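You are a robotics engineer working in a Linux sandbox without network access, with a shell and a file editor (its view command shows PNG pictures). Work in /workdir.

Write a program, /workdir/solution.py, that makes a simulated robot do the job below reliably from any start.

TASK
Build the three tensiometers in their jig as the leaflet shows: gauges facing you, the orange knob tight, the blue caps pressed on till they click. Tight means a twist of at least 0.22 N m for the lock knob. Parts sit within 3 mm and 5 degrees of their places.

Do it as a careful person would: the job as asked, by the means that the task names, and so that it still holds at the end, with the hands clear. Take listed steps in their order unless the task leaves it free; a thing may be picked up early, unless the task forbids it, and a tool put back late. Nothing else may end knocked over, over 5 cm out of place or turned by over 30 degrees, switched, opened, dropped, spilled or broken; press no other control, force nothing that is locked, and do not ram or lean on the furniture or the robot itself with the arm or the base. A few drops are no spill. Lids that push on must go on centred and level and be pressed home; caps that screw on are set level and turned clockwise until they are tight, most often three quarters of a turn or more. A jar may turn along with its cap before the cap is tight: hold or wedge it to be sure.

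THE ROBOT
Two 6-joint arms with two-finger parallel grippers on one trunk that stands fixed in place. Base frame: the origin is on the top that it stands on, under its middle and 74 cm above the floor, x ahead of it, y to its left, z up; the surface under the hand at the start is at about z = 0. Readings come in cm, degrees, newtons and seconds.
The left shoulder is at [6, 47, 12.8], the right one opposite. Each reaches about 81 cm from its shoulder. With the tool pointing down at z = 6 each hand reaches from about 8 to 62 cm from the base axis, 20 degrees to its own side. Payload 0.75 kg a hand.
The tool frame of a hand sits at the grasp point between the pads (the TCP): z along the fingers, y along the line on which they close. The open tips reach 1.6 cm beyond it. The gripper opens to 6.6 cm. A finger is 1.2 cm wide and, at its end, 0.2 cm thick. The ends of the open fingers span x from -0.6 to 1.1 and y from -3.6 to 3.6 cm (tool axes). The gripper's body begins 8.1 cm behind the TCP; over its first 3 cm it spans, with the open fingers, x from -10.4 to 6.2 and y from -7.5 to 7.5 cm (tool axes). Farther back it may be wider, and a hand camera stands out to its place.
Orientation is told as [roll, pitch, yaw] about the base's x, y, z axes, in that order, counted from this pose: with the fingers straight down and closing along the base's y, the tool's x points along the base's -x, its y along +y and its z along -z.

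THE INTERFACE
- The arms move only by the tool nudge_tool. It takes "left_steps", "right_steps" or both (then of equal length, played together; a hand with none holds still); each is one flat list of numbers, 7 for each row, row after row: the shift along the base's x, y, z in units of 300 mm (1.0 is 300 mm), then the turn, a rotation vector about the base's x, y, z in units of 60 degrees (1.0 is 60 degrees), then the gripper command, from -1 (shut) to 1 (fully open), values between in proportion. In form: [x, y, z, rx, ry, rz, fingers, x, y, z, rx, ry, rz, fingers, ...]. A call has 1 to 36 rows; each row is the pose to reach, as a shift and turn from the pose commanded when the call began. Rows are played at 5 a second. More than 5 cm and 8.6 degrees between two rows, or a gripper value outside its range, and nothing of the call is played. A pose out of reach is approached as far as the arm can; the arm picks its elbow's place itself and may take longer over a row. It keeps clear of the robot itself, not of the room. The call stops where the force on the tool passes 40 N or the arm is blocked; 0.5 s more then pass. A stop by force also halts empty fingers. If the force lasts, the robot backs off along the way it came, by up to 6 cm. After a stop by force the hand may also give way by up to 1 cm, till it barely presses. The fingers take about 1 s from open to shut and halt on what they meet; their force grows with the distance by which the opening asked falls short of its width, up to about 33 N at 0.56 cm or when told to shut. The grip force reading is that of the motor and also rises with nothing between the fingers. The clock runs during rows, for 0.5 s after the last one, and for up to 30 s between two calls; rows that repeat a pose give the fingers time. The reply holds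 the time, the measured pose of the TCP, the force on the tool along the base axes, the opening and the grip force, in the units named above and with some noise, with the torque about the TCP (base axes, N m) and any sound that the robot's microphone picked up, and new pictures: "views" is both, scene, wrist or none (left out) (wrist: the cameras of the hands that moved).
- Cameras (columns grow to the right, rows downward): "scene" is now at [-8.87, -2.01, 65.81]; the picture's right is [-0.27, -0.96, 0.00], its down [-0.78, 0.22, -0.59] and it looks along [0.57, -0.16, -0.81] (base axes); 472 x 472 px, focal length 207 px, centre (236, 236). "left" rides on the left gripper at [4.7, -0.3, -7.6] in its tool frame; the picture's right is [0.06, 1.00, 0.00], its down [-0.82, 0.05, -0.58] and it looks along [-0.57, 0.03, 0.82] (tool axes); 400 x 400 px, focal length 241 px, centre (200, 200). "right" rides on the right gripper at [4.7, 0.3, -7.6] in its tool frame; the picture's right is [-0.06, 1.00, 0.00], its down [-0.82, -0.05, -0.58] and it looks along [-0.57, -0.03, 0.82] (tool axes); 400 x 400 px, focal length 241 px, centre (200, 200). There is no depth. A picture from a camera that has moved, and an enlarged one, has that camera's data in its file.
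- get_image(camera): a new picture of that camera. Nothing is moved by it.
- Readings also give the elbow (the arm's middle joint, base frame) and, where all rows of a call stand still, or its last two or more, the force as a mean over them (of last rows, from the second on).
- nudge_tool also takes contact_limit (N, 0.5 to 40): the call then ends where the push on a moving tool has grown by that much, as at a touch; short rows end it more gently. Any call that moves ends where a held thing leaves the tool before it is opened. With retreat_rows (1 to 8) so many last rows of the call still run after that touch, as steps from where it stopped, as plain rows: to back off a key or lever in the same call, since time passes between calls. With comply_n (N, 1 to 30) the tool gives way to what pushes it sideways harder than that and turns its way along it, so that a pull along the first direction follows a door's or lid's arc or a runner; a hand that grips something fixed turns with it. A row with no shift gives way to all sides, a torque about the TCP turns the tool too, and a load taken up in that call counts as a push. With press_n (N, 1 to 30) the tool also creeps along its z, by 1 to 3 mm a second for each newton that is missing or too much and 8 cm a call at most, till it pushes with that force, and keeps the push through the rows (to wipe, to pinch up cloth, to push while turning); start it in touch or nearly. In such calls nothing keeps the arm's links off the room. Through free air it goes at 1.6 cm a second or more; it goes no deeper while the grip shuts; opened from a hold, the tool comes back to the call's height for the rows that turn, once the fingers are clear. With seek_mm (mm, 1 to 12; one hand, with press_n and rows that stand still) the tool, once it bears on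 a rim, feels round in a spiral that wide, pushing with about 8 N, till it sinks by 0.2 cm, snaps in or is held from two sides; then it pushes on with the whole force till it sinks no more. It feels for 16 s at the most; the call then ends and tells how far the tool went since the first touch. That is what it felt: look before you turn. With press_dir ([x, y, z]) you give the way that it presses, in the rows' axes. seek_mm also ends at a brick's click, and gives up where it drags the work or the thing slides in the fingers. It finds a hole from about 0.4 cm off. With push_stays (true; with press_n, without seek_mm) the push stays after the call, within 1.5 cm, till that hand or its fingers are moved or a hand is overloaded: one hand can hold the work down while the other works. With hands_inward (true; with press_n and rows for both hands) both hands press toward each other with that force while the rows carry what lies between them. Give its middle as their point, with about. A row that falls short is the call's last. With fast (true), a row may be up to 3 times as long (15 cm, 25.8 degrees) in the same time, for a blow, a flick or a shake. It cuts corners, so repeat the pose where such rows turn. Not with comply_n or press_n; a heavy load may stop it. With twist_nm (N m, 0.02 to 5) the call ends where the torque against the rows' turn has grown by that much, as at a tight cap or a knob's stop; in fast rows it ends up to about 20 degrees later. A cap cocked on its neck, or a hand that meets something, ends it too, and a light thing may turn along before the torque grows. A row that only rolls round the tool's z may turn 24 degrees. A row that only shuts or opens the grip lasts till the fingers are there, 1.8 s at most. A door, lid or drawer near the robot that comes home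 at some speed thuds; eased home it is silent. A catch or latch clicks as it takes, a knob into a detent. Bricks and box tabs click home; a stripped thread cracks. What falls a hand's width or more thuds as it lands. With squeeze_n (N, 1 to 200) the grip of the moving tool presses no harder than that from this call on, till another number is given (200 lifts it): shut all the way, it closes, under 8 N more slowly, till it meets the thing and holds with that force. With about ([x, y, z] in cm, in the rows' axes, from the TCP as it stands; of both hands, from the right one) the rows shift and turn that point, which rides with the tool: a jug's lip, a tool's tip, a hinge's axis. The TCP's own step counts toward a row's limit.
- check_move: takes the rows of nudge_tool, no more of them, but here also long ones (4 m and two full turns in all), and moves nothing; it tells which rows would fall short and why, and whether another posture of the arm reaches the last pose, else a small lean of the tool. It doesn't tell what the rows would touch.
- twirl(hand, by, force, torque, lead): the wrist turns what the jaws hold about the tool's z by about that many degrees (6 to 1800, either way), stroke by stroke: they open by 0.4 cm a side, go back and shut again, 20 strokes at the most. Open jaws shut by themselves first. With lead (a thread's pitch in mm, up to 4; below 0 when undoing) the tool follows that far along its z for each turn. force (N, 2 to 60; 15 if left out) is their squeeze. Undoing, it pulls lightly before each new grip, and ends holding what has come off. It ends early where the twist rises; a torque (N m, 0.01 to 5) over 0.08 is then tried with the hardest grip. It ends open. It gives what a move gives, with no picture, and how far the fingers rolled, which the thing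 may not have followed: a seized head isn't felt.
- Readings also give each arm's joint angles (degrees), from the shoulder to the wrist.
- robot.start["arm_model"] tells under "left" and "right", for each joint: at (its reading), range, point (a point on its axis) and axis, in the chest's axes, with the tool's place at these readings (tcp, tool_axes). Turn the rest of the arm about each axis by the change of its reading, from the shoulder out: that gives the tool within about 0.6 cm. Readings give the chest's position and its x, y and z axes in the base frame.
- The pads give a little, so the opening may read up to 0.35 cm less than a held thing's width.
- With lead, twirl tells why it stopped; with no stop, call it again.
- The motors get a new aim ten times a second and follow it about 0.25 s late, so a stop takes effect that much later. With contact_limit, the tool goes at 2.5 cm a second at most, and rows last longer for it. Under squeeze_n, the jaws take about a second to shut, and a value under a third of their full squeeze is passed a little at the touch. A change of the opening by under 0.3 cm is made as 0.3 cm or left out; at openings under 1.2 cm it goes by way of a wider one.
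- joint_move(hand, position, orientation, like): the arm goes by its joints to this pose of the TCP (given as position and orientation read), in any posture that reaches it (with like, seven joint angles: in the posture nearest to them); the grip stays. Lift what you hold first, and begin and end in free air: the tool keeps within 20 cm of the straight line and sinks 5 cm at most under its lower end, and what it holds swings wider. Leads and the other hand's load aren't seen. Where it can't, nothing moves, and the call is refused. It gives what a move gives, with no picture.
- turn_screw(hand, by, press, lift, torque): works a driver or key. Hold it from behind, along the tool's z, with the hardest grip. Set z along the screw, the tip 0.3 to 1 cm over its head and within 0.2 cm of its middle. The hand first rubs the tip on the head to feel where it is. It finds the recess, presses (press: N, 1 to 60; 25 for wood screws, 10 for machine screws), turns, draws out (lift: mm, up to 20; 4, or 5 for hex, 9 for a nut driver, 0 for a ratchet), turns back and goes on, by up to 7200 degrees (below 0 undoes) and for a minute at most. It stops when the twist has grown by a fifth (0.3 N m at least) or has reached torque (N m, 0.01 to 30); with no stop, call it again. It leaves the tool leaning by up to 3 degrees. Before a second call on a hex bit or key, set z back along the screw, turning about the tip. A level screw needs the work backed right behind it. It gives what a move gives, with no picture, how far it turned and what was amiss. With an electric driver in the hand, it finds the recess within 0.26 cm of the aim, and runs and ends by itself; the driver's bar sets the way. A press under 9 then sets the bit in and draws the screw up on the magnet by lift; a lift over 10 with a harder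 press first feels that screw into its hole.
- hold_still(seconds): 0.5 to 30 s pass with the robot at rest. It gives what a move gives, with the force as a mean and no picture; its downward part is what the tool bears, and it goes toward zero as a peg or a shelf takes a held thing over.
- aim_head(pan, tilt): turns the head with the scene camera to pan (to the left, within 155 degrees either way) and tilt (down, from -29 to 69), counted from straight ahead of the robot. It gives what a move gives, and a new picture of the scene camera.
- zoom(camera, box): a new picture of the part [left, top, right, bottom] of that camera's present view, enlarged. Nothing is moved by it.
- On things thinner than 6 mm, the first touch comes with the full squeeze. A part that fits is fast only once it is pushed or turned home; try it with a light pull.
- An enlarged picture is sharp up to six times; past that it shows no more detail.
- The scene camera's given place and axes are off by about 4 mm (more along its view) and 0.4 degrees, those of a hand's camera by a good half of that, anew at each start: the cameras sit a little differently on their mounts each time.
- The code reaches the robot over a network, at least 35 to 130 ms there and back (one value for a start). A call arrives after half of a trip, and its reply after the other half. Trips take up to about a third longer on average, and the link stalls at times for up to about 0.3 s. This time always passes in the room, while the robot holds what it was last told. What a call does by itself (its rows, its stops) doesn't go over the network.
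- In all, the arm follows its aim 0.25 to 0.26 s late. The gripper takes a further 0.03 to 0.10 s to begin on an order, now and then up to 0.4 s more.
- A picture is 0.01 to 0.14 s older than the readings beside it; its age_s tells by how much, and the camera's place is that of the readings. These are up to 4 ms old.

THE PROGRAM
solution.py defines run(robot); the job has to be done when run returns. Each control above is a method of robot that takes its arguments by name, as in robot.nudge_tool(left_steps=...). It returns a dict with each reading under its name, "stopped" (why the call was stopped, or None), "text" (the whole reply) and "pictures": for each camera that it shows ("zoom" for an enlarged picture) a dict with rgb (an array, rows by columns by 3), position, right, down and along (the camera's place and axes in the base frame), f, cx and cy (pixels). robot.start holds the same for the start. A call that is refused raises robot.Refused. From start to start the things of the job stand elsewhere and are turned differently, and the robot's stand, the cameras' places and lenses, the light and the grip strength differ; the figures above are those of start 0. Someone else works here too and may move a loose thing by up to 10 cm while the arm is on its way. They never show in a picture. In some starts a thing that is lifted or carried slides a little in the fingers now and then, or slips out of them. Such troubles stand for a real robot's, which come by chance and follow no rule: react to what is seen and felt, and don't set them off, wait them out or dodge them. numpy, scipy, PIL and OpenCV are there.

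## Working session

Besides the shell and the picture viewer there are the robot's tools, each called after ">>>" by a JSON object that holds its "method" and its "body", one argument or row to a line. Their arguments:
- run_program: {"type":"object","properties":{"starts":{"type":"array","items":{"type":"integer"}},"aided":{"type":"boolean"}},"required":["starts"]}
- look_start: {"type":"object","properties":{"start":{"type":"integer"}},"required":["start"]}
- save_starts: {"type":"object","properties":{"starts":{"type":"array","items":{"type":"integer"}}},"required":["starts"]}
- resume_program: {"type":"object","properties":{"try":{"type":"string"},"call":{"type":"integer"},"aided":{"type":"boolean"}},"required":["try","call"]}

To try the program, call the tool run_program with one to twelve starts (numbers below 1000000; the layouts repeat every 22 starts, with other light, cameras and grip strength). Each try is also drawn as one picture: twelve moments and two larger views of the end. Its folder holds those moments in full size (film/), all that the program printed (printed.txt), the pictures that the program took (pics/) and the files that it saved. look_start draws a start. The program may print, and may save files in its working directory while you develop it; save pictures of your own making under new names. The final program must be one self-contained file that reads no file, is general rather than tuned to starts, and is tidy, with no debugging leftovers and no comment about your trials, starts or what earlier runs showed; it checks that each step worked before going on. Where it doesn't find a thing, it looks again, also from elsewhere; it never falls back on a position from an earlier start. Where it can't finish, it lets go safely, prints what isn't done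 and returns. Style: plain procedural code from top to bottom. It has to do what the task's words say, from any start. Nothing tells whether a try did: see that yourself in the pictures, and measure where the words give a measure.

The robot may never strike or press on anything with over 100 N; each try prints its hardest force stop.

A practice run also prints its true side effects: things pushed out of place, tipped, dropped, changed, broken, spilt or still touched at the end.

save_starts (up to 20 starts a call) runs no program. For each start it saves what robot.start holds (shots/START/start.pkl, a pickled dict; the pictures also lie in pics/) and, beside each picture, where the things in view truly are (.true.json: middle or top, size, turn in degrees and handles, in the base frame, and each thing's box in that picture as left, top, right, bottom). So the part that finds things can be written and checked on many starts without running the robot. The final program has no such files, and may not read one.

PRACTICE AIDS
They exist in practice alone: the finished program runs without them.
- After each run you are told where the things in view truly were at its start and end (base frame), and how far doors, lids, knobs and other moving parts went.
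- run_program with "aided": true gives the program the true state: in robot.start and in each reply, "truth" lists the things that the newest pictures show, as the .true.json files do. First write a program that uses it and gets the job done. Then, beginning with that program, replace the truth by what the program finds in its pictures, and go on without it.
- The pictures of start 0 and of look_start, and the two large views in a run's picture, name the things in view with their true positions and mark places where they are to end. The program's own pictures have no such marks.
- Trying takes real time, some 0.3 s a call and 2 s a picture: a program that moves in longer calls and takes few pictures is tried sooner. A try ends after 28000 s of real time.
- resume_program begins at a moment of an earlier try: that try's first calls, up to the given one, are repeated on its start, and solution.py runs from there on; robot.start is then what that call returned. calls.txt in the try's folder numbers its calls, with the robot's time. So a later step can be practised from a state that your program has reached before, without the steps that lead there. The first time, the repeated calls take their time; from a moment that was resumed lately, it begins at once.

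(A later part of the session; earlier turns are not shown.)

```bash
cd /workdir && ls && ls src tmp | head -100 && wc -l src/*.py && cat build.py && cat dbg.py && cat tmp/sol_full.py
```

```text
__pycache__
build.py
core.py
dbg.py
dev.py
lg.sh
ov.py
pics
runs
shots
solution.py
src
start0
tile.py
tmp
vis.py
src:
a_base.py
b_things.py
c_model.py
d_see.py
e_find.py
f_move.py
g_plan.py
h_job.py

tmp:
a.png
all.png
armfit.py
b.png
ba.pkl
ba.py
bav.py
bav2.py
body.pkl
body.py
c1.pkl
cal_010_start0.pkl
cal_010_start2.pkl
cal_010_start5.pkl
calib.py
col.py
cols.py
colstat.py
core_024.py
core_025.py
dead.py
fing.py
fing2.py
fit3.py
fric.py
fric2.py
geo1.py
geo2.pkl
geo2.py
geo3.pkl
geo3.py
geo4.pkl
geo4.py
grip.py
h1.txt
h2.txt
harness.py
hg.py
jigpos.py
layouts.pkl
layouts.py
moved.py
noise.py
noise2.py
plot.py
rep9.py
sc.pkl
sc.py
sc2.py
sc3.py
sc4.py
sc5.py
slides.py
sol_full.py
src_v1
src_v2
src_v3
src_v4
tfind.py
tplan.py
w0.pkl
w1.pkl
w10.pkl
w2.pkl
w3.pkl
w4.pkl
w5.pkl
w6.pkl
w7.pkl
w8.pkl
w9.pkl
why.py
  182 src/a_base.py
   59 src/b_things.py
  205 src/c_model.py
  214 src/d_see.py
  131 src/e_find.py
  204 src/f_move.py
  198 src/g_plan.py
  439 src/h_job.py
 1632 total
import glob
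open('/workdir/core.py','w').write(''.join(open(f).read() for f in sorted(glob.glob('/workdir/src/[a-z]_*.py'))))
import numpy as np, cv2, pickle, glob
from PIL import Image
import core as c
np.set_printoptions(precision=2,suppress=True,linewidth=170)
def overlay(view,names=None,scale=2,gamma=.8):
    im=cv2.resize((255*(view['smooth'].clip(0,255)/255.)**gamma).astype('u1'),None,fx=scale,fy=scale,interpolation=cv2.INTER_CUBIC)
    for n in (names if names is not None else [n for n,x in c.world.items() if x['shape']]):
        T=c.pose(n); P,D=c.visible_edges(view,n,T)
        for u in c.project(view,c.apply(c.inv(c.pose(view['camera']))@T,P)):
            cv2.circle(im,tuple(np.round(((u+.5)*scale-.5)*16).astype(int).tolist()),12,(255,0,255),-1,cv2.LINE_AA,4)
    return im
def sheet(ims,out='/workdir/tmp/a.png',cols=3,size=560):
    ims=[cv2.resize(i,(size,size),interpolation=cv2.INTER_AREA) for i in ims]
    while len(ims)%cols: ims.append(0*ims[0])
    Image.fromarray(np.vstack([np.hstack(ims[i:i+cols]) for i in range(0,len(ims),cols)])).save(out)
class Fake:
    def __init__(s,st): s.start=st
LOG=[]; CNT=[0]
class Rec:
    def __init__(s,robot):
        s.robot=robot; s.start=robot.start; s.Refused=robot.Refused; LOG.append(dict(call='start',args={},r=robot.start,n=0))
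    def __getattr__(s,name):
        def f(**kw):
            pre={h:(a['joints'].copy(),a.get('aim',a['joints']).copy()) for h,a in c.arms.items()}
            r=getattr(s.robot,name)(**kw); CNT[0]+=1
            LOG.append(dict(call=name,args=kw,r={k:v for k,v in r.items() if k!='pictures'},n=CNT[0],pre=pre))
            if r.get('stopped'): say('STOPPED',r['stopped'])
            for line in r['text'].split('\n'):
                if not line.startswith(('t:','left_','right_','chest','head pan','left joints','right joints')) and name!='zoom' and line.strip(): say('  text:',line[:300])
            return r
        return f
OUT=[]
def say(*a):
    line='%d '%CNT[0]+' '.join('%.2f'%x if isinstance(x,float) else str(x) for x in a); OUT.append(line)
    open('log.txt','a').write(line+'\n')
def dump():
    for e in LOG: e['r']={k:v for k,v in e['r'].items() if k!='pictures'}
    pickle.dump(LOG,open('log.pkl','wb')); pickle.dump(STAT,open('stat.pkl','wb'))
LAST={}
def hook(save=True):
    m0,t0,s0=c.match,c.track,c.snap
    def match(view,name,T,cov): LAST[name]=f=m0(view,name,T,cov); return f
    def track(view,name,within=None):
        r=t0(view,name,within); f=LAST[name]
        if f: say('   track',view['camera'],name,r,'n',f['count'],'fit %.2f col %.2f'%(f['fit'],f['colour']),'step',f['step']*[1,1,1,57.3,57.3,57.3])
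        return r
    c.match,c.track=match,track
def shot(view,tag='',names=None):
    cv2.imwrite('ov_%04d_%s.jpg'%(CNT[0],tag.replace(' ','_')),overlay(view,names)[...,::-1])
def d6(A,B): return c.difference(A,B)*[1,1,1,57.3,57.3,57.3]
def truth(name):
    key={'tip':'porous','shaft':'tensiometer shaft','bar':'steady','knob':'knob','head':'gauge head','cap':'filler'}
    k=[v for w,v in key.items() if w in name.split()]
    if 'board' in name: k=[name]
    ts=[x for x in (LOG[-1]['r'].get('truth') or []) if k and k[0] in x['name']]
    if not ts: return ''
    h={'porous':3.25,'steady':.6,'knob':1.1,'gauge head':2.71,'filler':.9}.get(k[0]) or c.SHAFT_LENGTH.get(name.split()[0],3)/2
    m=c.apply(c.pose(name),(0,0,h)); t=min(ts,key=lambda x:c.norm(np.array(x['centre'])-m))
    return 'truth-est %s tilt %s/%.1f yaw %s/%.1f'%(np.array(t['centre'])-m,t.get('tilt'),c.tilt_of(c.pose(name))*57.3,t.get('yaw'),c.yaw_of(c.pose(name))*57.3)
def trace(pics=True):
    """Logs the core's steps."""
    def wrap(n,after):
        f0=getattr(c,n)
        def f(*a,**k): r=f0(*a,**k); after(r,*a,**k); return r
        setattr(c,n,f)
    m0=c.match
    def match(view,name,T,cov): LAST[name]=f=m0(view,name,T,cov); return f
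    c.match=match; VIEW=[None]
    def snapped(v,*a,**k): VIEW[0]=v
    wrap('snap',snapped)
    def looked(r,camera,names,points=None):
        say('look',camera,' | '.join('%s %s%s'%(n,{True:'+',False:'NO',None:'?'}[r[n]],' %.2f,%.2f d%.2f'%(LAST[n]['fit'],LAST[n]['colour'],c.norm(LAST[n]['step'][:3])) if LAST.get(n) else '') for n in names if r[n] is not None or len(names)<4),truth(names[-1]) if len(names)<9 else '')
        if pics: shot(VIEW[0],camera)
    wrap('look',looked)
    def went(r,hand,goal,pace=0,push=None,**k):
        L=c.load_of(hand); R=c.link['reply']
        p=c.world[L]['local'][:3,3] if L else c.PAD
        say('  move',hand[0],'' if r else 'FAILED','miss',c.apply(c.pose(hand),p)-c.apply(goal,p),'%.1fdeg'%(c.norm(d6(c.pose(hand),goal)[3:])),'push',push if push is None else float(push),'F',R[hand+'_contact_force'],'h %.2f'%c.height_of(L) if L in c.SEATS else '','gap',R[hand+'_finger_gap'])
    wrap('move',went)
    wrap('travel',lambda r,hand,goal: say('travel',hand,r,'t',c.link['reply']['t'],'q',(c.arms[hand]['joints']*57.3).round(0),'miss',d6(c.pose(hand),goal)[:3]))
    wrap('set_fingers',lambda r,hand,o: say('fingers',hand,o,c.link['reply'][hand+'_finger_gap'],c.link['reply'][hand+'_grip_force']))
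    def planned(r,name,*a,**k):
        if not r: return say('PLAN',name,'none')
        g=lambda T:'(head %.0f lean %.0f z %.1f)'%(np.arctan2(-T[1,0],-T[0,0])*57.3,np.arcsin(np.clip(-T[2,0],-1,1))*57.3,T[2,3])
        say('PLAN',name,r[0],g(c.pose(name)@r[1]),g(c.seat_of(name)@r[2]))
    wrap('plan_grip',planned)
    for n in ('take','line_up','lower','find','insert','check','locate','tighten','straighten','press_home'):
        wrap(n,lambda r,*a,n=n,**k: say(n.upper(),[x for x in a if isinstance(x,str)],r))
    f0=c.fit
    def fit(name):
        checkpoint(name); r=f0(name); say('FIT',name,r,d6(c.pose(name),c.seat_of(name)),'t',c.link['reply']['t']); return r
    c.fit=fit
    t0=c.track
    def track(view,name,within=None):
        r=t0(view,name,within); f=LAST.get(name)
        if f and name not in c.HANDS:
            P,_=c.colour_probes(view,name,c.pose(name))
            if len(P)>3:
                F=c.sample(c.colour_features(view),c.project(view,c.apply(c.inv(c.pose(view['camera']))@c.pose(name),P)))-c.belief['mat'][view['camera']]
                STAT.append((CNT[0],view['camera'],name,r,f['fit'],f['colour'],f['count'],c.world[name]['parent'],F[::1+len(F)//40]))
        return r
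    c.track=track
STAT=[]
def checkpoint(tag):
    say('CHECKPOINT',tag,CNT[0]); pickle.dump((c.world,c.arms,c.belief,{k:v for k,v in c.link.items() if k not in('robot','reply')},CNT[0]),open('cp_%s.pkl'%tag.replace(' ','_'),'wb'))
def restore(path,robot):
    w,a,b,l,n=pickle.load(open(path,'rb'))
    for t,s in ((c.world,w),(c.arms,a),(c.belief,b),(c.link,l)): t.clear(); t.update(s)
    for name,node in c.world.items():
        k={'jig':'JIG','shaft board':'SHAFT_BOARD','gauge board':'GAUGE_BOARD','bar':'BAR','knob':'KNOB'}.get(name) or {'tip':'TIP','head':'HEAD','cap':'CAP'}.get(name.split()[0])
        if k: node['shape']=getattr(c,k)
    c.link.update(robot=robot,reply=robot.start); CNT[0]=n
import sys; sys.path.insert(0, '/workdir')
import dbg, core as c
dbg.trace()
def run(robot):
    try:
        c.run(dbg.Rec(robot))
    finally:
        dbg.dump()
```

```bash
cd /workdir && cat src/a_*.py src/b_*.py
```

```text
"""Builds three tensiometers in their jig.

Lengths are in cm, angles in radians unless a name says otherwise. The program keeps a model of the
things, the arms and the cameras, with one covariance for all of it, and corrects that model by the
edges in each picture. Every part is looked at before it is taken, in the hand, and after it is set.
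"""
import cv2
import numpy as np
from scipy.spatial import ConvexHull
from scipy.spatial.transform import Rotation

DEG = np.pi / 180
X, Y, Z = np.eye(3)
HANDS = ('left', 'right')

link = {}     # the robot, its newest reply and the random numbers
world = {}    # name: parent, pose in the parent, shape, and slot in the covariance
arms = {}     # hand: geometry, readings, error terms and the commanded state
belief = {}   # the covariance, and each camera's colour of the mat


# ---------------------------------------------------------------- frames

def frame(rotvec=(0, 0, 0), at=(0, 0, 0)):
    T = np.eye(4)
    T[:3, :3] = cv2.Rodrigues(np.array(rotvec, float))[0]
    T[:3, 3] = at
    return T


def shift(x=0, y=0, z=0):
    return frame(at=(x, y, z))


def inv(T):
    return np.linalg.inv(T)


def apply(T, points):
    return np.asarray(points, float) @ T[:3, :3].T + T[:3, 3]


def moved(T, step):
    """T after a shift and a turn along its own axes."""
    return T @ frame(step[3:], step[:3])


def difference(A, B):
    """The shift and the turn, along the outer axes, that lead from B to A."""
    return np.r_[A[:3, 3] - B[:3, 3], Rotation.from_matrix(A[:3, :3] @ B[:3, :3].T).as_rotvec()]


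def displaced(T, step):
    """T after a shift and a turn along the outer axes."""
    out = frame(step[3:]) @ T
    out[:3, 3] = T[:3, 3] + step[:3]
    return out


def adjoint(T):
    R = T[:3, :3]
    return np.block([[R, np.cross(T[:3, 3], R.T).T], [np.zeros((3, 3)), R]])


def pointing(heading, lean):
    """The tool pointing down, then leant toward a heading; its camera lies on the low side."""
    return frame(Z * heading) @ frame(Y * (np.pi - lean))


def tilt_of(T):
    return np.arccos(np.clip(T[2, 2], -1, 1))


def yaw_of(T):
    return np.arctan2(T[1, 0], T[0, 0])


def norm(v):
    return np.linalg.norm(v, axis=-1)


# ---------------------------------------------------------------- shapes

def rod(radius, low, high, base=np.eye(4), bore=0, rings=None, sides=True, colour=None):
    """A cylinder or tube along z; rings are the (radius, z) of the circles that show on it."""
    rings = [(radius, low), (radius, high)] if rings is None else rings
    return dict(base=base, radius=radius, span=(low, high), bore=bore, rings=rings, sides=sides, colour=colour)


def hull(corners, lines=(), colour=None):
    """A convex solid; lines are the pairs of corners between which an edge shows."""
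    corners = np.array(corners, float)
    planes = np.unique(ConvexHull(corners).equations.round(6), axis=0)
    return dict(corners=corners, planes=planes, lines=lines, colour=colour)


def block(low, high, colour=None):
    corners = [(x, y, z) for x in (low[0], high[0]) for y in (low[1], high[1]) for z in (low[2], high[2])]
    lines = [(i, i + bit) for bit in (1, 2, 4) for i in range(8) if not i & bit]
    return hull(corners, lines if colour else (), colour)


def circle(radius, z, count):
    angle = np.arange(count) * 2 * np.pi / count
    return np.c_[radius * np.cos(angle), radius * np.sin(angle), np.full(count, z)]


def outline(shape, eye, spacing):
    """Points on the edges and contours that an eye could see, and the edges' directions there."""
    points, directions = [np.zeros((0, 3))], [np.zeros((0, 3))]
    for solid in shape:
        if 'planes' in solid:
            lines = [solid['corners'][list(pair)] for pair in solid['lines']]
        else:
            base, radius, lines = solid['base'], solid['radius'], []
            for ring, z in solid['rings']:
                around = circle(ring, z, max(10, int(2 * np.pi * ring / spacing)))
                points.append(apply(base, around))
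                directions.append(np.cross(Z, around) / ring @ base[:3, :3].T)
            x, y, _ = apply(inv(base), eye)
            for side in (-1, 1) if solid['sides'] else ():
                angle = np.arctan2(y, x) + side * np.arccos(min(1, radius / np.hypot(x, y)))
                lines.append(apply(base, [(radius * np.cos(angle), radius * np.sin(angle), z) for z in solid['span']]))
        for a, b in lines:
            count = max(2, int(norm(b - a) / spacing))
            points.append(a + np.outer((np.arange(count) + 0.5) / count, b - a))
            directions.append(np.tile((b - a) / norm(b - a), (count, 1)))
    return np.vstack(points), np.vstack(directions)


def hides(shape, eye, points, margin):
    """Which of the points the shape, grown by a margin, hides from the eye."""
    hidden = np.zeros(len(points), bool)
    for solid in shape:
        if 'planes' in solid:
            normals, offsets = solid['planes'][:, :3], solid['planes'][:, 3] - margin
            rate = (points - eye) @ normals.T + 1e-9
            crossing = -(normals @ eye + offsets) / rate
            hidden |= np.where(rate < 0, crossing, 0).max(1).clip(0) < np.where(rate > 0, crossing, 1).min(1).clip(None, 1)
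            continue
        back = inv(solid['base'])
        start = apply(back, eye)
        ray = apply(back, points) - start + 1e-9
        square = ray[:, 0] ** 2 + ray[:, 1] ** 2
        nearest = -(ray[:, :2] @ start[:2]) / square
        outer, inner = (np.sqrt((nearest ** 2 - (start[:2] @ start[:2] - radius ** 2) / square).clip(0))
                        for radius in (solid['radius'] + margin, max(0, solid['bore'] - margin)))
        ends = (np.add(solid['span'], (-margin, margin))[:, None] - start[2]) / ray[:, 2]
        enter = np.maximum(ends.min(0), nearest - outer).clip(0)
        leave = np.minimum(ends.max(0), nearest + outer).clip(None, 1)
        hidden |= (enter < leave) & ((solid['bore'] == 0) | (enter < nearest - inner) | (leave > nearest + inner))
    return hidden


def distance_to(shape, points):
    """About how far each point lies outside the shape."""
    out = np.full(len(points), np.inf)
    for solid in shape:
        if 'planes' in solid:
            far = (points @ solid['planes'][:, :3].T + solid['planes'][:, 3]).max(1)
        else:
            own = apply(inv(solid['base']), points)
            beside = norm(own[:, :2]) - solid['radius']
            beyond = np.maximum(solid['span'][0] - own[:, 2], own[:, 2] - solid['span'][1])
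            far = np.where((beside > 0) & (beyond > 0), np.hypot(beside, beyond), np.maximum(beside, beyond))
        out = np.minimum(out, far)
    return out


def skin(shape, spacing):
    """Points spread over the surface of a shape."""
    points = []
    for solid in shape:
        if 'planes' in solid:
            for a, b, c in solid['corners'][ConvexHull(solid['corners']).simplices]:
                count = 1 + int(max(norm(b - a), norm(c - a), norm(c - b)) / spacing)
                points += [[a + ((b - a) * i + (c - a) * j) / count] for i in range(count + 1) for j in range(count + 1 - i)]
        else:
            for z in np.linspace(*solid['span'], 2 + int(np.ptp(solid['span']) / spacing)):
                points.append(apply(solid['base'], circle(solid['radius'], z, 6 + int(6 * solid['radius'] / spacing))))
    points = np.vstack(points)
    return points[np.unique((points * 2 / spacing).round(), axis=0, return_index=True)[1]]


# ---------------------------------------------------------------- the things of the job
# Each has its origin in the middle of its underside, its front toward -x and its length along y.

STATIONS = {'red': 7.5, 'yellow': 0, 'green': -7.5}
SHAFT_LENGTH = {'red': 7.5, 'yellow': 9.5, 'green': 11.5}
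PLATE_TOP, POST_TOP, POST_Y, BOARD_TOP, BAR_THICKNESS = 1.6, 10.5, 13.5, 1.58, 1.2
STUDS = ((-POST_Y, 13.04), (POST_Y, 12.25))

JIG = [block((-4.43, -15.43, 0), (4.43, 15.43, 1.54), 'grey')]
JIG += [rod(1.9, 1.54, 4.57, shift(y=y), 1.35, [(1.9, 1.54), (1.9, 4.57), (1.35, 4.57), (1.15, 4.37)]) for y in STATIONS.values()]
JIG += [rod(0.895, 1.54, 10.48, shift(y=y)) for y in (POST_Y, -POST_Y)]
JIG += [rod(0.29, 10.48, top - 0.15, shift(y=y), rings=[(0.2, top)]) for y, top in STUDS]

SHAFT_BOARD = [block((-7.46, -9.45, 0), (7.46, 9.45, 1.53), 'wood')]
SHAFT_BOARD += [rod(1.8, 1.53, 3.59, shift(-4.2, y), 1.3, [(1.8, 1.53), (1.8, 3.59), (1.3, 3.59)]) for y in (6.2, 0, -6.2)]
GAUGE_BOARD = [block((-3.96, -10.45, 0), (3.96, 10.45, 1.52), 'wood')]

BAR = [block((-2, -15, 0), (2, 15, BAR_THICKNESS), 'dark')]
BAR += [rod(radius, BAR_THICKNESS, BAR_THICKNESS, shift(y=y), rings=[(radius, BAR_THICKNESS)], sides=False)
        for y, radius in ((POST_Y, 0.365), (7.5, 1.205), (0, 1.205), (-7.5, 1.205), (-POST_Y, 0.365))]

TIP = [rod(1.1, 0.6, 4.2, rings=()), rod(1.1, 4.2, 5.0, colour='black'),
       rod(0.75, 5.0, 6.35, rings=[(0.6, 6.5), (0.75, 6.35)], colour='black')]
HEAD = [rod(1.5, 0, 4.42, rings=[(1.15, 0), (1.5, 0), (1.5, 4.42)], colour='white'), rod(0.79, 4.42, 5.42),
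        rod(1.87, 2.09, 3.45, frame(-Y * np.pi / 2, (0, 0, 2.67)), rings=[(1.87, 2.09), (1.78, 3.51)])]
KNOB = [rod(1.43, 0.75, 2.02, rings=[(1.43, 0.75), (1.43, 2.02), (0.32, 2.18)], colour='orange'), rod(0.8, 0, 0.75, rings=[(0.8, 0), (0.32, 0)])]
CAP = [rod(1.2, 0, 1.61, rings=[(0.85, 0), (1.2, 0), (1.2, 1.61), (1.02, 1.78)], colour='blue')]


def shaft_shape(colour):
    top = SHAFT_LENGTH[colour]
    return [rod(1.1, 0, top - 0.15, rings=[(0.775, 0), (1.1, 0), (1.1, top - 0.15), (0.775, top)], colour=colour)]


def finger_shape(opening, side):
    """One finger in the tool's frame; only the edges at its end are tracked."""
    blade = [(0.86, 0.0, 1.72), (-0.17, 0.0, 1.69), (-2.74, 0.715, -5.36), (2.08, 0.47, -3.98), (1.79, 2.746, -3.57), (-2.4, 2.6, -5.36)]
    root = [(x, y, z) for y in (0.55, 2.7) for x, z in ((2.08, -3.98), (2.7, -4.6), (2.8, -5.4), (2.2, -8.1), (-2.0, -8.1), (-2.7, -5.5))]
    return [hull([(x, side * (y + opening / 2), z) for x, y, z in corners], lines)
            for corners, lines in ((blade, ((0, 1), (1, 2), (0, 4))), (root, ()))]


PALM = [block((-2.6, -7.5, -11.1), (3.5, 7.5, -8.1)), block((-2.6, -3, -20), (2.6, 3, -11.1)),
        block((-10.4, -2.3, -15), (-2.6, 2.3, -9))]
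HAND_CAMERA = [block((3.2, -1.5, -10), (6.2, 1.5, -7))]
ARM_FOOT = [rod(10.2, -12.8, -12, rings=(), sides=False), rod(6.6, -12, -5, rings=(), sides=False),
            rod(4.5, -5, 2.5, rings=(), sides=False)]
MAST = [rod(4, 0, 2, rings=(), sides=False), rod(2.3, 0, 45, frame(-Y * 14 * DEG), rings=(), sides=False)]
FOOT_GUARD, MAST_GUARD = [rod(10.5, -12.8, -5)], [rod(6.4, 0, 4.4), rod(4.7, 0, 45, frame(-Y * 14 * DEG))]

# Bounds on brightness, red against blue and green against both, as logarithms relative to the mat.
COLOURS = {'red': ((-2.5, 1.0, -1.5), (0.6, 4, -0.15)), 'yellow': ((-1.5, 1.0, 0.25), (1.2, 4, 1.5)),
           'green': ((-2, -0.3, 0.25), (0.6, 0.8, 1.5)), 'blue': ((-2, -3, -0.35), (0.8, -0.3, 0.25)),
           'orange': ((-1.3, 0.9, -0.15), (1, 4, 0.36)), 'wood': ((-1, 0.6, -0.12), (0.6, 1.3, 0.18)),
           'grey': ((-0.6, 0.15, -0.1), (0.8, 0.6, 0.15)), 'dark': ((-1.3, 0.1, -0.12), (-0.25, 0.55, 0.1)),
           'white': ((-0.7, 0.15, -0.1), (1.3, 0.95, 0.2)), 'black': ((-4, -0.4, -0.5), (-0.8, 1.6, 0.5)),
           'paper': ((0.25, 0.15, -0.1), (1.5, 0.7, 0.15))}
```

```bash
cd /workdir && cat src/c_*.py src/d_*.py
```

```text
# ---------------------------------------------------------------- the arms
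# Joints: waist, upper arm from the vertical, elbow, forearm roll, wrist pitch, wrist roll.

JOINT_AXES = (Z, Y, Y, Z, Y, Z)
JOINT_LOW = np.array([-75.5, -88, 0, -172, 8, -172]) * DEG
JOINT_HIGH = np.array([75.5, 80, 164, 172, 123, 172]) * DEG
LINK_MASS = np.array([0, 0.8, 0.75, 0, 0.95, 0])


def chain(hand, joints):
    """The frames of the six joints and of the tool."""
    T, frames = shift(*arms[hand]['shoulder']), []
    for axis, angle, length in zip(JOINT_AXES, joints, arms[hand]['lengths']):
        frames.append(T @ frame(axis * angle))
        T = frames[-1] @ shift(z=length)
    return frames + [T]


def joints_for(hand, T):
    """The joints that bring the tool to T with the wrist bent forward; the elbow is 0 if out of reach."""
    _, upper, fore, _, last, _ = arms[hand]['lengths']
    x, y, z = T[:3, 3] - last * T[:3, 2] - arms[hand]['shoulder']
    elbow = np.arccos(np.clip((x * x + y * y + z * z - upper ** 2 - fore ** 2) / (2 * upper * fore), -1, 1))
    waist = np.arctan2(y, x)
    shoulder = np.arctan2(np.hypot(x, y), z) - np.arctan2(fore * np.sin(elbow), upper + fore * np.cos(elbow))
    M = (frame(Z * waist) @ frame(Y * (shoulder + elbow))).T @ T
    return np.array([waist, shoulder, elbow, np.arctan2(M[1, 2], M[0, 2]), tilt_of(M), np.arctan2(M[2, 1], -M[2, 0])])


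def twists(frames):
    """How a turn of each joint moves the tool's frame, about the origin."""
    axes = np.array([T[:3, :3] @ axis for T, axis in zip(frames, JOINT_AXES)])
    return np.c_[np.cross([T[:3, 3] for T in frames[:6]], axes), axes].T


def weight_torques(hand, joints):
    """The torque of the arm's own weight on each joint, in N m."""
    frames = chain(hand, joints)
    centres = np.array([(a[:3, 3] + b[:3, 3]) / 2 for a, b in zip(frames, frames[1:])])
    centres[4] = apply(frames[6], (-1, 0, -11))
    loads = np.c_[np.outer(LINK_MASS, -Z), np.cross(centres, -Z) * LINK_MASS[:, None]] * 0.098
    return np.einsum('ij,ji->i', np.cumsum(loads[::-1], 0)[::-1], twists(frames))


def tool_at(hand, joints):
    """Where the tool truly is when the joints read so."""
    return chain(hand, joints + arms[hand]['offsets'])[6] @ world[hand]['local']


def joints_to_read(hand, T):
    """What the joints will read when the tool truly is at T."""
    return joints_for(hand, T @ inv(world[hand]['local'])) - arms[hand]['offsets']


# ---------------------------------------------------------------- the model

def spread(across, up, tilt_deg, turn_deg):
    return np.array([across, across, up, tilt_deg * DEG, tilt_deg * DEG, turn_deg * DEG])


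PLAY = spread(0.035, 0.035, 0.1, 0.1)


def new_slot(deviations):
    size = len(belief['covariance'])
    belief['covariance'] = np.pad(belief['covariance'], (0, len(deviations)))
    belief['covariance'][size:, size:] = np.diag(np.square(deviations))
    return slice(size, size + len(deviations))


def put(name, parent, local, deviations, shape=None):
    """Enters a thing in the model, or sets it anew, forgetting what was known of its place."""
    if name not in world:
        world[name] = dict(slot=new_slot(deviations), shape=shape or [])
    world[name].update(parent=parent, local=local)
    slot, covariance = world[name]['slot'], belief['covariance']
    covariance[slot, :] = covariance[:, slot] = 0
    covariance[slot, slot] = np.diag(np.square(deviations))


def loosen(name, deviations, axes=None):
    """Takes in that a thing may have moved against its parent, along its own axes or about the pose given."""
    A, slot = np.eye(6) if axes is None else adjoint(inv(pose(name)) @ axes), world[name]['slot']
    belief['covariance'][slot, slot] += A @ np.diag(np.square(deviations)) @ A.T


def attach(name, parent):
    """Hands a thing over to another parent, where it is."""
    T, carry = pose(name), np.eye(len(belief['covariance']))
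    carry[world[name]['slot']] = inv(adjoint(T)) @ (sensitivity(name) - sensitivity(parent))
    belief['covariance'] = carry @ belief['covariance'] @ carry.T
    world[name].update(parent=parent, local=inv(pose(parent)) @ T)


def pose(name):
    if name is None:
        return np.eye(4)
    if name in HANDS:
        return tool_at(name, arms[name]['joints'])
    return pose(world[name]['parent']) @ world[name]['local']


def sensitivity(name):
    """How the errors of the model move a thing, as twists about the origin."""
    if name is None:
        return np.zeros((6, len(belief['covariance'])))
    J = sensitivity(world[name]['parent'])
    J[:, world[name]['slot']] = adjoint(pose(name))
    if name in HANDS:
        J[:, arms[name]['slot']] = twists(chain(name, arms[name]['joints'] + arms[name]['offsets']))
    return J


def correct(errors):
    for node in world.values():
        node['local'] = moved(node['local'], errors[node['slot']])
    for arm in arms.values():
        arm['offsets'] = arm['offsets'] + errors[arm['slot']]


def riders(name):
    """A thing and all that rides on it."""
    return [name] + [rider for child, node in world.items() if node['parent'] == name for rider in riders(child)]


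def hand_shape(opening):
    return finger_shape(opening, -1) + finger_shape(opening, 1) + PALM


def arm_shape(hand, joints):
    frames, lengths = chain(hand, joints), arms[hand]['lengths']
    return [rod(3, 0, lengths[1] + 2, frames[1] @ frame(-Y * 11 * DEG)), rod(3.8, -7, lengths[2] + 3, frames[2])]


def note_pose(hand, T):
    """Takes in a reading of the tool's pose; what the joints' offsets don't explain fades as the arm moves on."""
    arm = arms[hand]
    joints = arm['coarse joints'].copy()
    for _ in range(2):
        frames = chain(hand, joints)
        J = inv(adjoint(frames[6])) @ twists(frames)
        J, miss = J * (scale := spread(1, 1, 500, 500))[:, None], difference(inv(frames[6]) @ T, np.eye(4)) * scale
        joints += np.linalg.solve(J.T @ J + 0.01 * np.eye(6), J.T @ miss)
    keep = np.exp(-norm(joints - arm['joints']) / (60 * DEG))
    arm['joints'] = joints
    world[hand]['local'] = moved(np.eye(4), keep * difference(world[hand]['local'], np.eye(4)))
    slot = world[hand]['slot']
    belief['covariance'][slot, :] *= keep
    belief['covariance'][:, slot] *= keep
    loosen(hand, PLAY * np.sqrt(1 - keep ** 2))


def tool_reading(reply, hand):
    R = Rotation.from_euler('xyz', reply[hand + '_orientation'], degrees=True)
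    return frame(R.as_rotvec(), reply[hand + '_position']) @ pointing(0, 0)


def joint_reading(reply, hand):
    side = -1 if hand == 'left' else 1
    return np.delete(reply[hand + '_joint angles'], 2) * DEG * (side, 1, 1, side, 1, side)


def camera_reading(picture):
    R = Rotation.from_matrix(np.c_[picture['right'], picture['down'], picture['along']])
    return frame(R.as_rotvec(), picture['position'])


def note(reply):
    """Takes in the readings of a reply."""
    link['reply'] = reply
    link['snapped'] |= any(sound in reply['text'].partition('heard')[2] for sound in ('snap', 'click'))
    for hand, arm in arms.items():
        arm['coarse joints'] = joint_reading(reply, hand) + arm['zero']
        note_pose(hand, tool_reading(reply, hand))
        if reply[hand + '_finger_gap'] != arm.get('opening'):
            arm['opening'] = reply[hand + '_finger_gap']
            world[hand]['shape'] = hand_shape(arm['opening'])
    return reply


def begin(robot):
    """Sets up the model of the robot from its first readings."""
    start = robot.start
    for table in (link, world, arms, belief):
        table.clear()
    link.update(robot=robot, pictures=start['pictures'], random=np.random.default_rng(0), snapped=False, worker=None)
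    belief.update(covariance=np.zeros((0, 0)), mat={})
    for hand in HANDS:
        model = start['arm_model'][hand]
        shoulder, elbow, wrist = np.array(model['point'])[[1, 3, 5]]
        arm = arms[hand] = dict(shoulder=start['chest position'] + shoulder @ start['chest axes'],
                                lengths=(0, norm(elbow - shoulder), norm(wrist - elbow), 0, norm(model['tcp'] - wrist), 0),
                                slot=new_slot(np.array([1.5, 0.5, 0.5, 4, 3, 3]) * DEG),
                                offsets=np.zeros(6), trim=np.zeros(6), way=np.zeros(6), grip=1.0)
        arm['joints'] = joints_for(hand, tool_reading(start, hand))
        arm['zero'] = arm['joints'] - joint_reading(start, hand)
        arm['aim'] = command_for(hand, arm['joints'])
        arm['mount'] = inv(tool_reading(start, hand)) @ camera_reading(start['pictures'][hand])
        put(hand, None, np.eye(4), PLAY)
        put(hand + ' camera', hand, arm['mount'], spread(0.2, 0.35, 0.2, 0.2))
        put(hand + ' foot', None, shift(*arm['shoulder']), np.zeros(6), ARM_FOOT)
    put('mast', None, np.eye(4), np.zeros(6), MAST)
    note(start)


# ---------------------------------------------------------------- seeing

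def view_of(camera, picture):
    if camera in HANDS:
        note_pose(camera, camera_reading(picture) @ inv(arms[camera]['mount']))
    rgb = picture['rgb'].astype(np.float32)
    return dict(camera=camera + ' camera', f=picture['f'], centre=np.array([picture['cx'], picture['cy']]) - 0.5,
                size=len(rgb), maps={}, smooth=cv2.GaussianBlur(rgb, (0, 0), 0.7),
                light=cv2.GaussianBlur((rgb / 255) ** 2.2, (0, 0), 0.7))


def project(view, points):
    """The pixels of points that are given in the camera's frame."""
    return view['f'] * points[..., :2] / np.maximum(points[..., 2:], 1e-3) + view['centre']


def sample(image, pixels):
    index = np.clip(pixels + 0.5, 0, len(image) - 1).astype(int)
    return image[index[..., 1], index[..., 0]]


def colour_features(view):
    if 'features' not in view:
        red, green, blue = np.moveaxis(np.log(view['smooth'] + 5), 2, 0)
        view['features'] = np.dstack([(red + green + blue) / 3, red - blue, green - (red + blue) / 2])
    return view['features']


def colour_mask(view, colour, shade=0.0):
    """The pixels of a colour; shade widens the bounds on their brightness."""
    if (colour, shade) not in view['maps']:
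        features = colour_features(view) - belief['mat'][view['camera']]
        low, high = np.add(COLOURS[colour], np.outer((-shade, shade / 2), X))
        view['maps'][colour, shade] = ((features > low) & (features < high)).all(2) & view.get('changed', True)
    return view['maps'][colour, shade]


def edge_maps(view, blur):
    """For twelve directions, how much of an edge runs across that direction near each pixel."""
    if 'sharp' not in view['maps']:
        image, maps = np.log(view['smooth'] + 25), []
        right, down = cv2.Sobel(image, cv2.CV_32F, 1, 0) / 8, cv2.Sobel(image, cv2.CV_32F, 0, 1) / 8
        rr, rd, dd = (right * right).sum(2), (right * down).sum(2), (down * down).sum(2)
        for angle in np.arange(12) * np.pi / 12:
            c, s = float(np.cos(angle)), float(np.sin(angle))
            across = (c * c * rr + 2 * c * s * rd + s * s * dd).clip(0)
            maps.append(((np.sqrt(across) - 1.5 * np.sqrt((rr + dd - across).clip(0)) - 0.01) / 0.05).clip(0, 1))
        view['maps']['sharp'] = maps
    if blur not in view['maps']:
        view['maps'][blur] = np.array([cv2.GaussianBlur(one, (0, 0), blur) for one in view['maps']['sharp']])
    return view['maps'][blur]


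def nearest_edges(view, pixels, normals, reach):
    """How far along each normal the best edge lies, in pixels, and how clear it is (0 to 1)."""
    steps = np.arange(-2 * reach - 2, 2 * reach + 3) / 2
    along = normals[:, ::-1] * (-1, 1)
    profile = 0
    for aside in (-1.5, 0, 1.5):
        grid = ((pixels + aside * along)[:, None] + steps[:, None] * normals[:, None]).astype(np.float32)
        profile = profile + cv2.remap(view['light'], grid, None, cv2.INTER_CUBIC, borderMode=cv2.BORDER_REPLICATE) / 3
    level = profile.mean(1, keepdims=True).clip(1e-4) ** (1 / 2.2)
    slope = norm((profile[:, 2:] - profile[:, :-2]) / (2.2 * (level + 0.02) ** 1.2)) / (level.mean(2) + 0.1)
    before, middle, after = slope[:, :-2], slope[:, 1:-1], slope[:, 2:]
    peaks = (middle >= before) & (middle > after) & (middle > 0.035)
    best = np.arange(len(pixels)), (peaks * np.sqrt(middle) * np.exp(-(steps[2:-2] / (0.8 * reach)) ** 2)).argmax(1)
    offsets = steps[2:-2][best[1]] + 0.25 * (before - after)[best] / np.minimum((before - 2 * middle + after)[best], -1e-6)
    return offsets * peaks[best], (middle[best] / 0.12).clip(0, 1) * peaks[best]


def in_sight(view, points, but=()):
    """Which points lie in the picture with nothing of the model, but the things named, before them."""
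    C = pose(view['camera'])
    own = apply(inv(C), points)
    pixels = project(view, own)
    seen = (own[:, 2] > 1) & (pixels.min(1) > 4) & (pixels.max(1) < view['size'] - 5) & (points[:, 2] > -0.3)
    for hand in HANDS:
        seen[seen] = ~hides(arm_shape(hand, arms[hand]['joints']), C[:3, 3], points[seen], 0)
    for name, node in world.items():
        if name not in but and node['shape'] and seen.any():
            back, shape, margin = inv(pose(name)), node['shape'], -0.03
            if name in HANDS:
                shape, margin = (shape, 0.08) if view['camera'] == name + ' camera' else (shape + HAND_CAMERA, 0.4)
            seen[seen] = ~hides(shape, apply(back, C[:3, 3]), apply(back, points[seen]), margin)
    return seen


def visible_edges(view, name, T, group=False):
    """Points and directions of the edges that the view would show of a thing at T, in the thing's frame."""
    eye = apply(inv(T), pose(view['camera'])[:3, 3])
    parts = [(world[rider]['shape'], inv(pose(name)) @ pose(rider)) for rider in (riders(name) if group else [name])]
    edges = [(outline(shape, apply(inv(at), eye), 4 * max(norm(eye), 8) / view['f']), at) for shape, at in parts]
    points = np.vstack([apply(at, points) for (points, _), at in edges])
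    directions = np.vstack([directions @ at[:3, :3].T for (_, directions), at in edges])
    seen = in_sight(view, apply(T, points), riders(name))
    for rider in riders(name):
        back = inv(pose(rider)) @ pose(name)
        seen[seen] = ~hides(world[rider]['shape'], apply(back, eye), apply(back, points[seen]), -0.03)
    return points[seen], directions[seen]


def edge_geometry(view, T, points, directions):
    """The edges' pixels and normals, and how a step of the thing moves them along these normals."""
    M = inv(pose(view['camera'])) @ T
    own = apply(M, points)
    pixels = project(view, own)
    along = project(view, apply(M, points + 0.01 * directions)) - pixels
    normals = along[:, ::-1] * (1, -1) / (norm(along)[:, None] + 1e-12)
    gradient = np.c_[normals, -(normals * own[:, :2]).sum(1) / own[:, 2]] * view['f'] / own[:, 2:] @ M[:3, :3]
    return pixels, normals, np.c_[gradient, np.cross(points, gradient)]


def colour_probes(view, name, T):
    """Points well within what would show of a thing's coloured solids, and the mask of that colour."""
    solids = [solid for solid in world[name]['shape'] if solid['colour']]
    if 'probes' not in solids[0]:
        solids[0]['probes'] = skin(solids, 0.7 if 'radius' in solids[0] else 2.0)
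    points = solids[0]['probes']
    points = points[~hides(world[name]['shape'], apply(inv(T), pose(view['camera'])[:3, 3]), points, -0.05)]
    points = points[in_sight(view, apply(T, points), [name])]
    return 0.8 * points + 0.2 * points.sum(0) / max(1, len(points)), colour_mask(view, solids[0]['colour'], 0.5)


def search(view, name, T, covariance):
    """Tries many poses near T and gives the step to the one that agrees best with the picture."""
    points, directions = visible_edges(view, name, T, group=name not in HANDS)
    if len(points) < 8:
        return np.zeros(6)
    points, directions = points[::1 + len(points) // 200], directions[::1 + len(points) // 200]
    _, normals, J = edge_geometry(view, T, points, directions)
    effect = J.T @ J / len(J)
    doubt = np.sqrt(np.trace(effect @ covariance))
    if doubt < 1.5:
        return np.zeros(6)
    bins = np.round(np.arctan2(normals[:, 1], normals[:, 0]) * 12 / np.pi).astype(int) % 12
    weights = (np.bincount(bins // 2)[bins // 2] + 8.0) ** -0.5
    probes, mask = colour_probes(view, name, T) if name not in HANDS else (np.zeros((0, 3)), None)
    M, random = inv(pose(view['camera'])) @ T, link['random']
    precision = inv(covariance)
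    steps = random.normal(size=(2500 if doubt > 4 else 600, 6)) @ np.linalg.cholesky(covariance).T * 1.2
    for blur in [blur for blur in (8, 4, 2) if blur < doubt / 1.5] + [1.2]:
        R = M[:3, :3] @ Rotation.from_rotvec(steps[:, 3:]).as_matrix()
        pixels = project(view, np.vstack([points, probes]) @ R.transpose(0, 2, 1) + apply(M, steps[:, :3])[:, None])
        index = np.clip(pixels[:, :len(points)] + 0.5, 0, view['size'] - 1).astype(int)
        scores = edge_maps(view, blur)[bins, index[..., 1], index[..., 0]] @ weights
        scores *= np.exp(-0.008 * ((steps @ precision) * steps).sum(1))
        if len(probes):
            scores *= 0.3 + sample(mask, pixels[:, len(points):]).mean(1)
        best = steps[np.argsort(-scores)[:30]]
        scatter = np.linalg.cholesky(inv(effect / blur ** 2 + 4 * precision))
        steps = np.vstack([best, np.repeat(best, 30, 0) + 0.7 * random.normal(size=(900, 6)) @ scatter.T])
    return best[0]


def match(view, name, T, covariance):
    """Fits a thing near T to the picture. Gives the step, what the edges tell of it, and how well it fits."""
    step = search(view, name, T, covariance)
    points, directions = visible_edges(view, name, moved(T, step))
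    if len(points) < 12:
        return None
    for reach in (5, 4, 3, 2, 2):
        pixels, normals, J = edge_geometry(view, moved(T, step), points, directions)
        J[:, :3] = J[:, :3] @ frame(step[3:])[:3, :3].T
        offsets, clarity = nearest_edges(view, pixels, normals, reach)
        weights = clarity / (1 + (offsets / (0.35 * reach)) ** 2) / (0.4 * reach) ** 2
        information, pull = J.T @ (J * weights[:, None]), J.T @ (weights * (offsets + J @ step))
        step = covariance @ np.linalg.solve(np.eye(6) + information @ covariance, pull)
    colour = 1.0
    if name not in HANDS:
        probes, mask = colour_probes(view, name, moved(T, step))
        if len(probes):
            colour = sample(mask, project(view, apply(inv(pose(view['camera'])) @ moved(T, step), probes))).mean()
    return dict(step=step, information=information, pull=pull, count=len(points), colour=colour,
                fit=np.mean(np.sqrt(clarity) * np.exp(-(offsets / 1.2) ** 2)))


def agrees(found, least):
    return found['fit'] > least and found['colour'] > 0.3


def track(view, name, within=None, least=0.28):
    """Corrects the model by a thing's edges. True if it shows, False if it is not there, None if it is hidden."""
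    T, covariance = pose(name), belief['covariance']
    J = inv(adjoint(T)) @ (sensitivity(name) - sensitivity(view['camera']))
    ray = np.r_[apply(inv(T), pose(view['camera'])[:3, 3]), 0, 0, 0]
    flaws = np.diag(spread(0.012, 0.012, 0.12, 0.12) ** 2) + np.outer(ray, ray) * 0.002 ** 2
    expected = J @ covariance @ J.T + flaws
    found = match(view, name, T, expected if within is None else within)
    if found is None or not agrees(found, least):
        return found and False
    gain = covariance @ J.T @ inv(np.eye(6) + found['information'] @ expected)
    correct(gain @ found['pull'])
    covariance = covariance - gain @ found['information'] @ J @ covariance
    belief['covariance'] = (covariance + covariance.T) / 2
    return True


def box_round(camera, points):
    """The square of a camera's picture that holds these points; without points, the whole picture."""
    first = link['pictures'][camera]
    size = len(first['rgb'])
    if points is None:
        return [0, 0, size, size]
    lens = dict(f=first['f'], centre=np.array([first['cx'], first['cy']]))
    pixels = project(lens, apply(inv(pose(camera + ' camera')), points)).clip(0, size)
    half = np.clip(np.ptp(pixels, axis=0).max() / 2 + 6, size / 10, size / 2)
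    middle = np.clip((pixels.min(0) + pixels.max(0)) / 2, half, size - half)
    return [int(edge) for edge in np.r_[middle - half, middle + half]]


def snap(camera, box=None):
    return view_of(camera, link['robot'].zoom(camera=camera, box=box or box_round(camera, None))['pictures']['zoom'])
```

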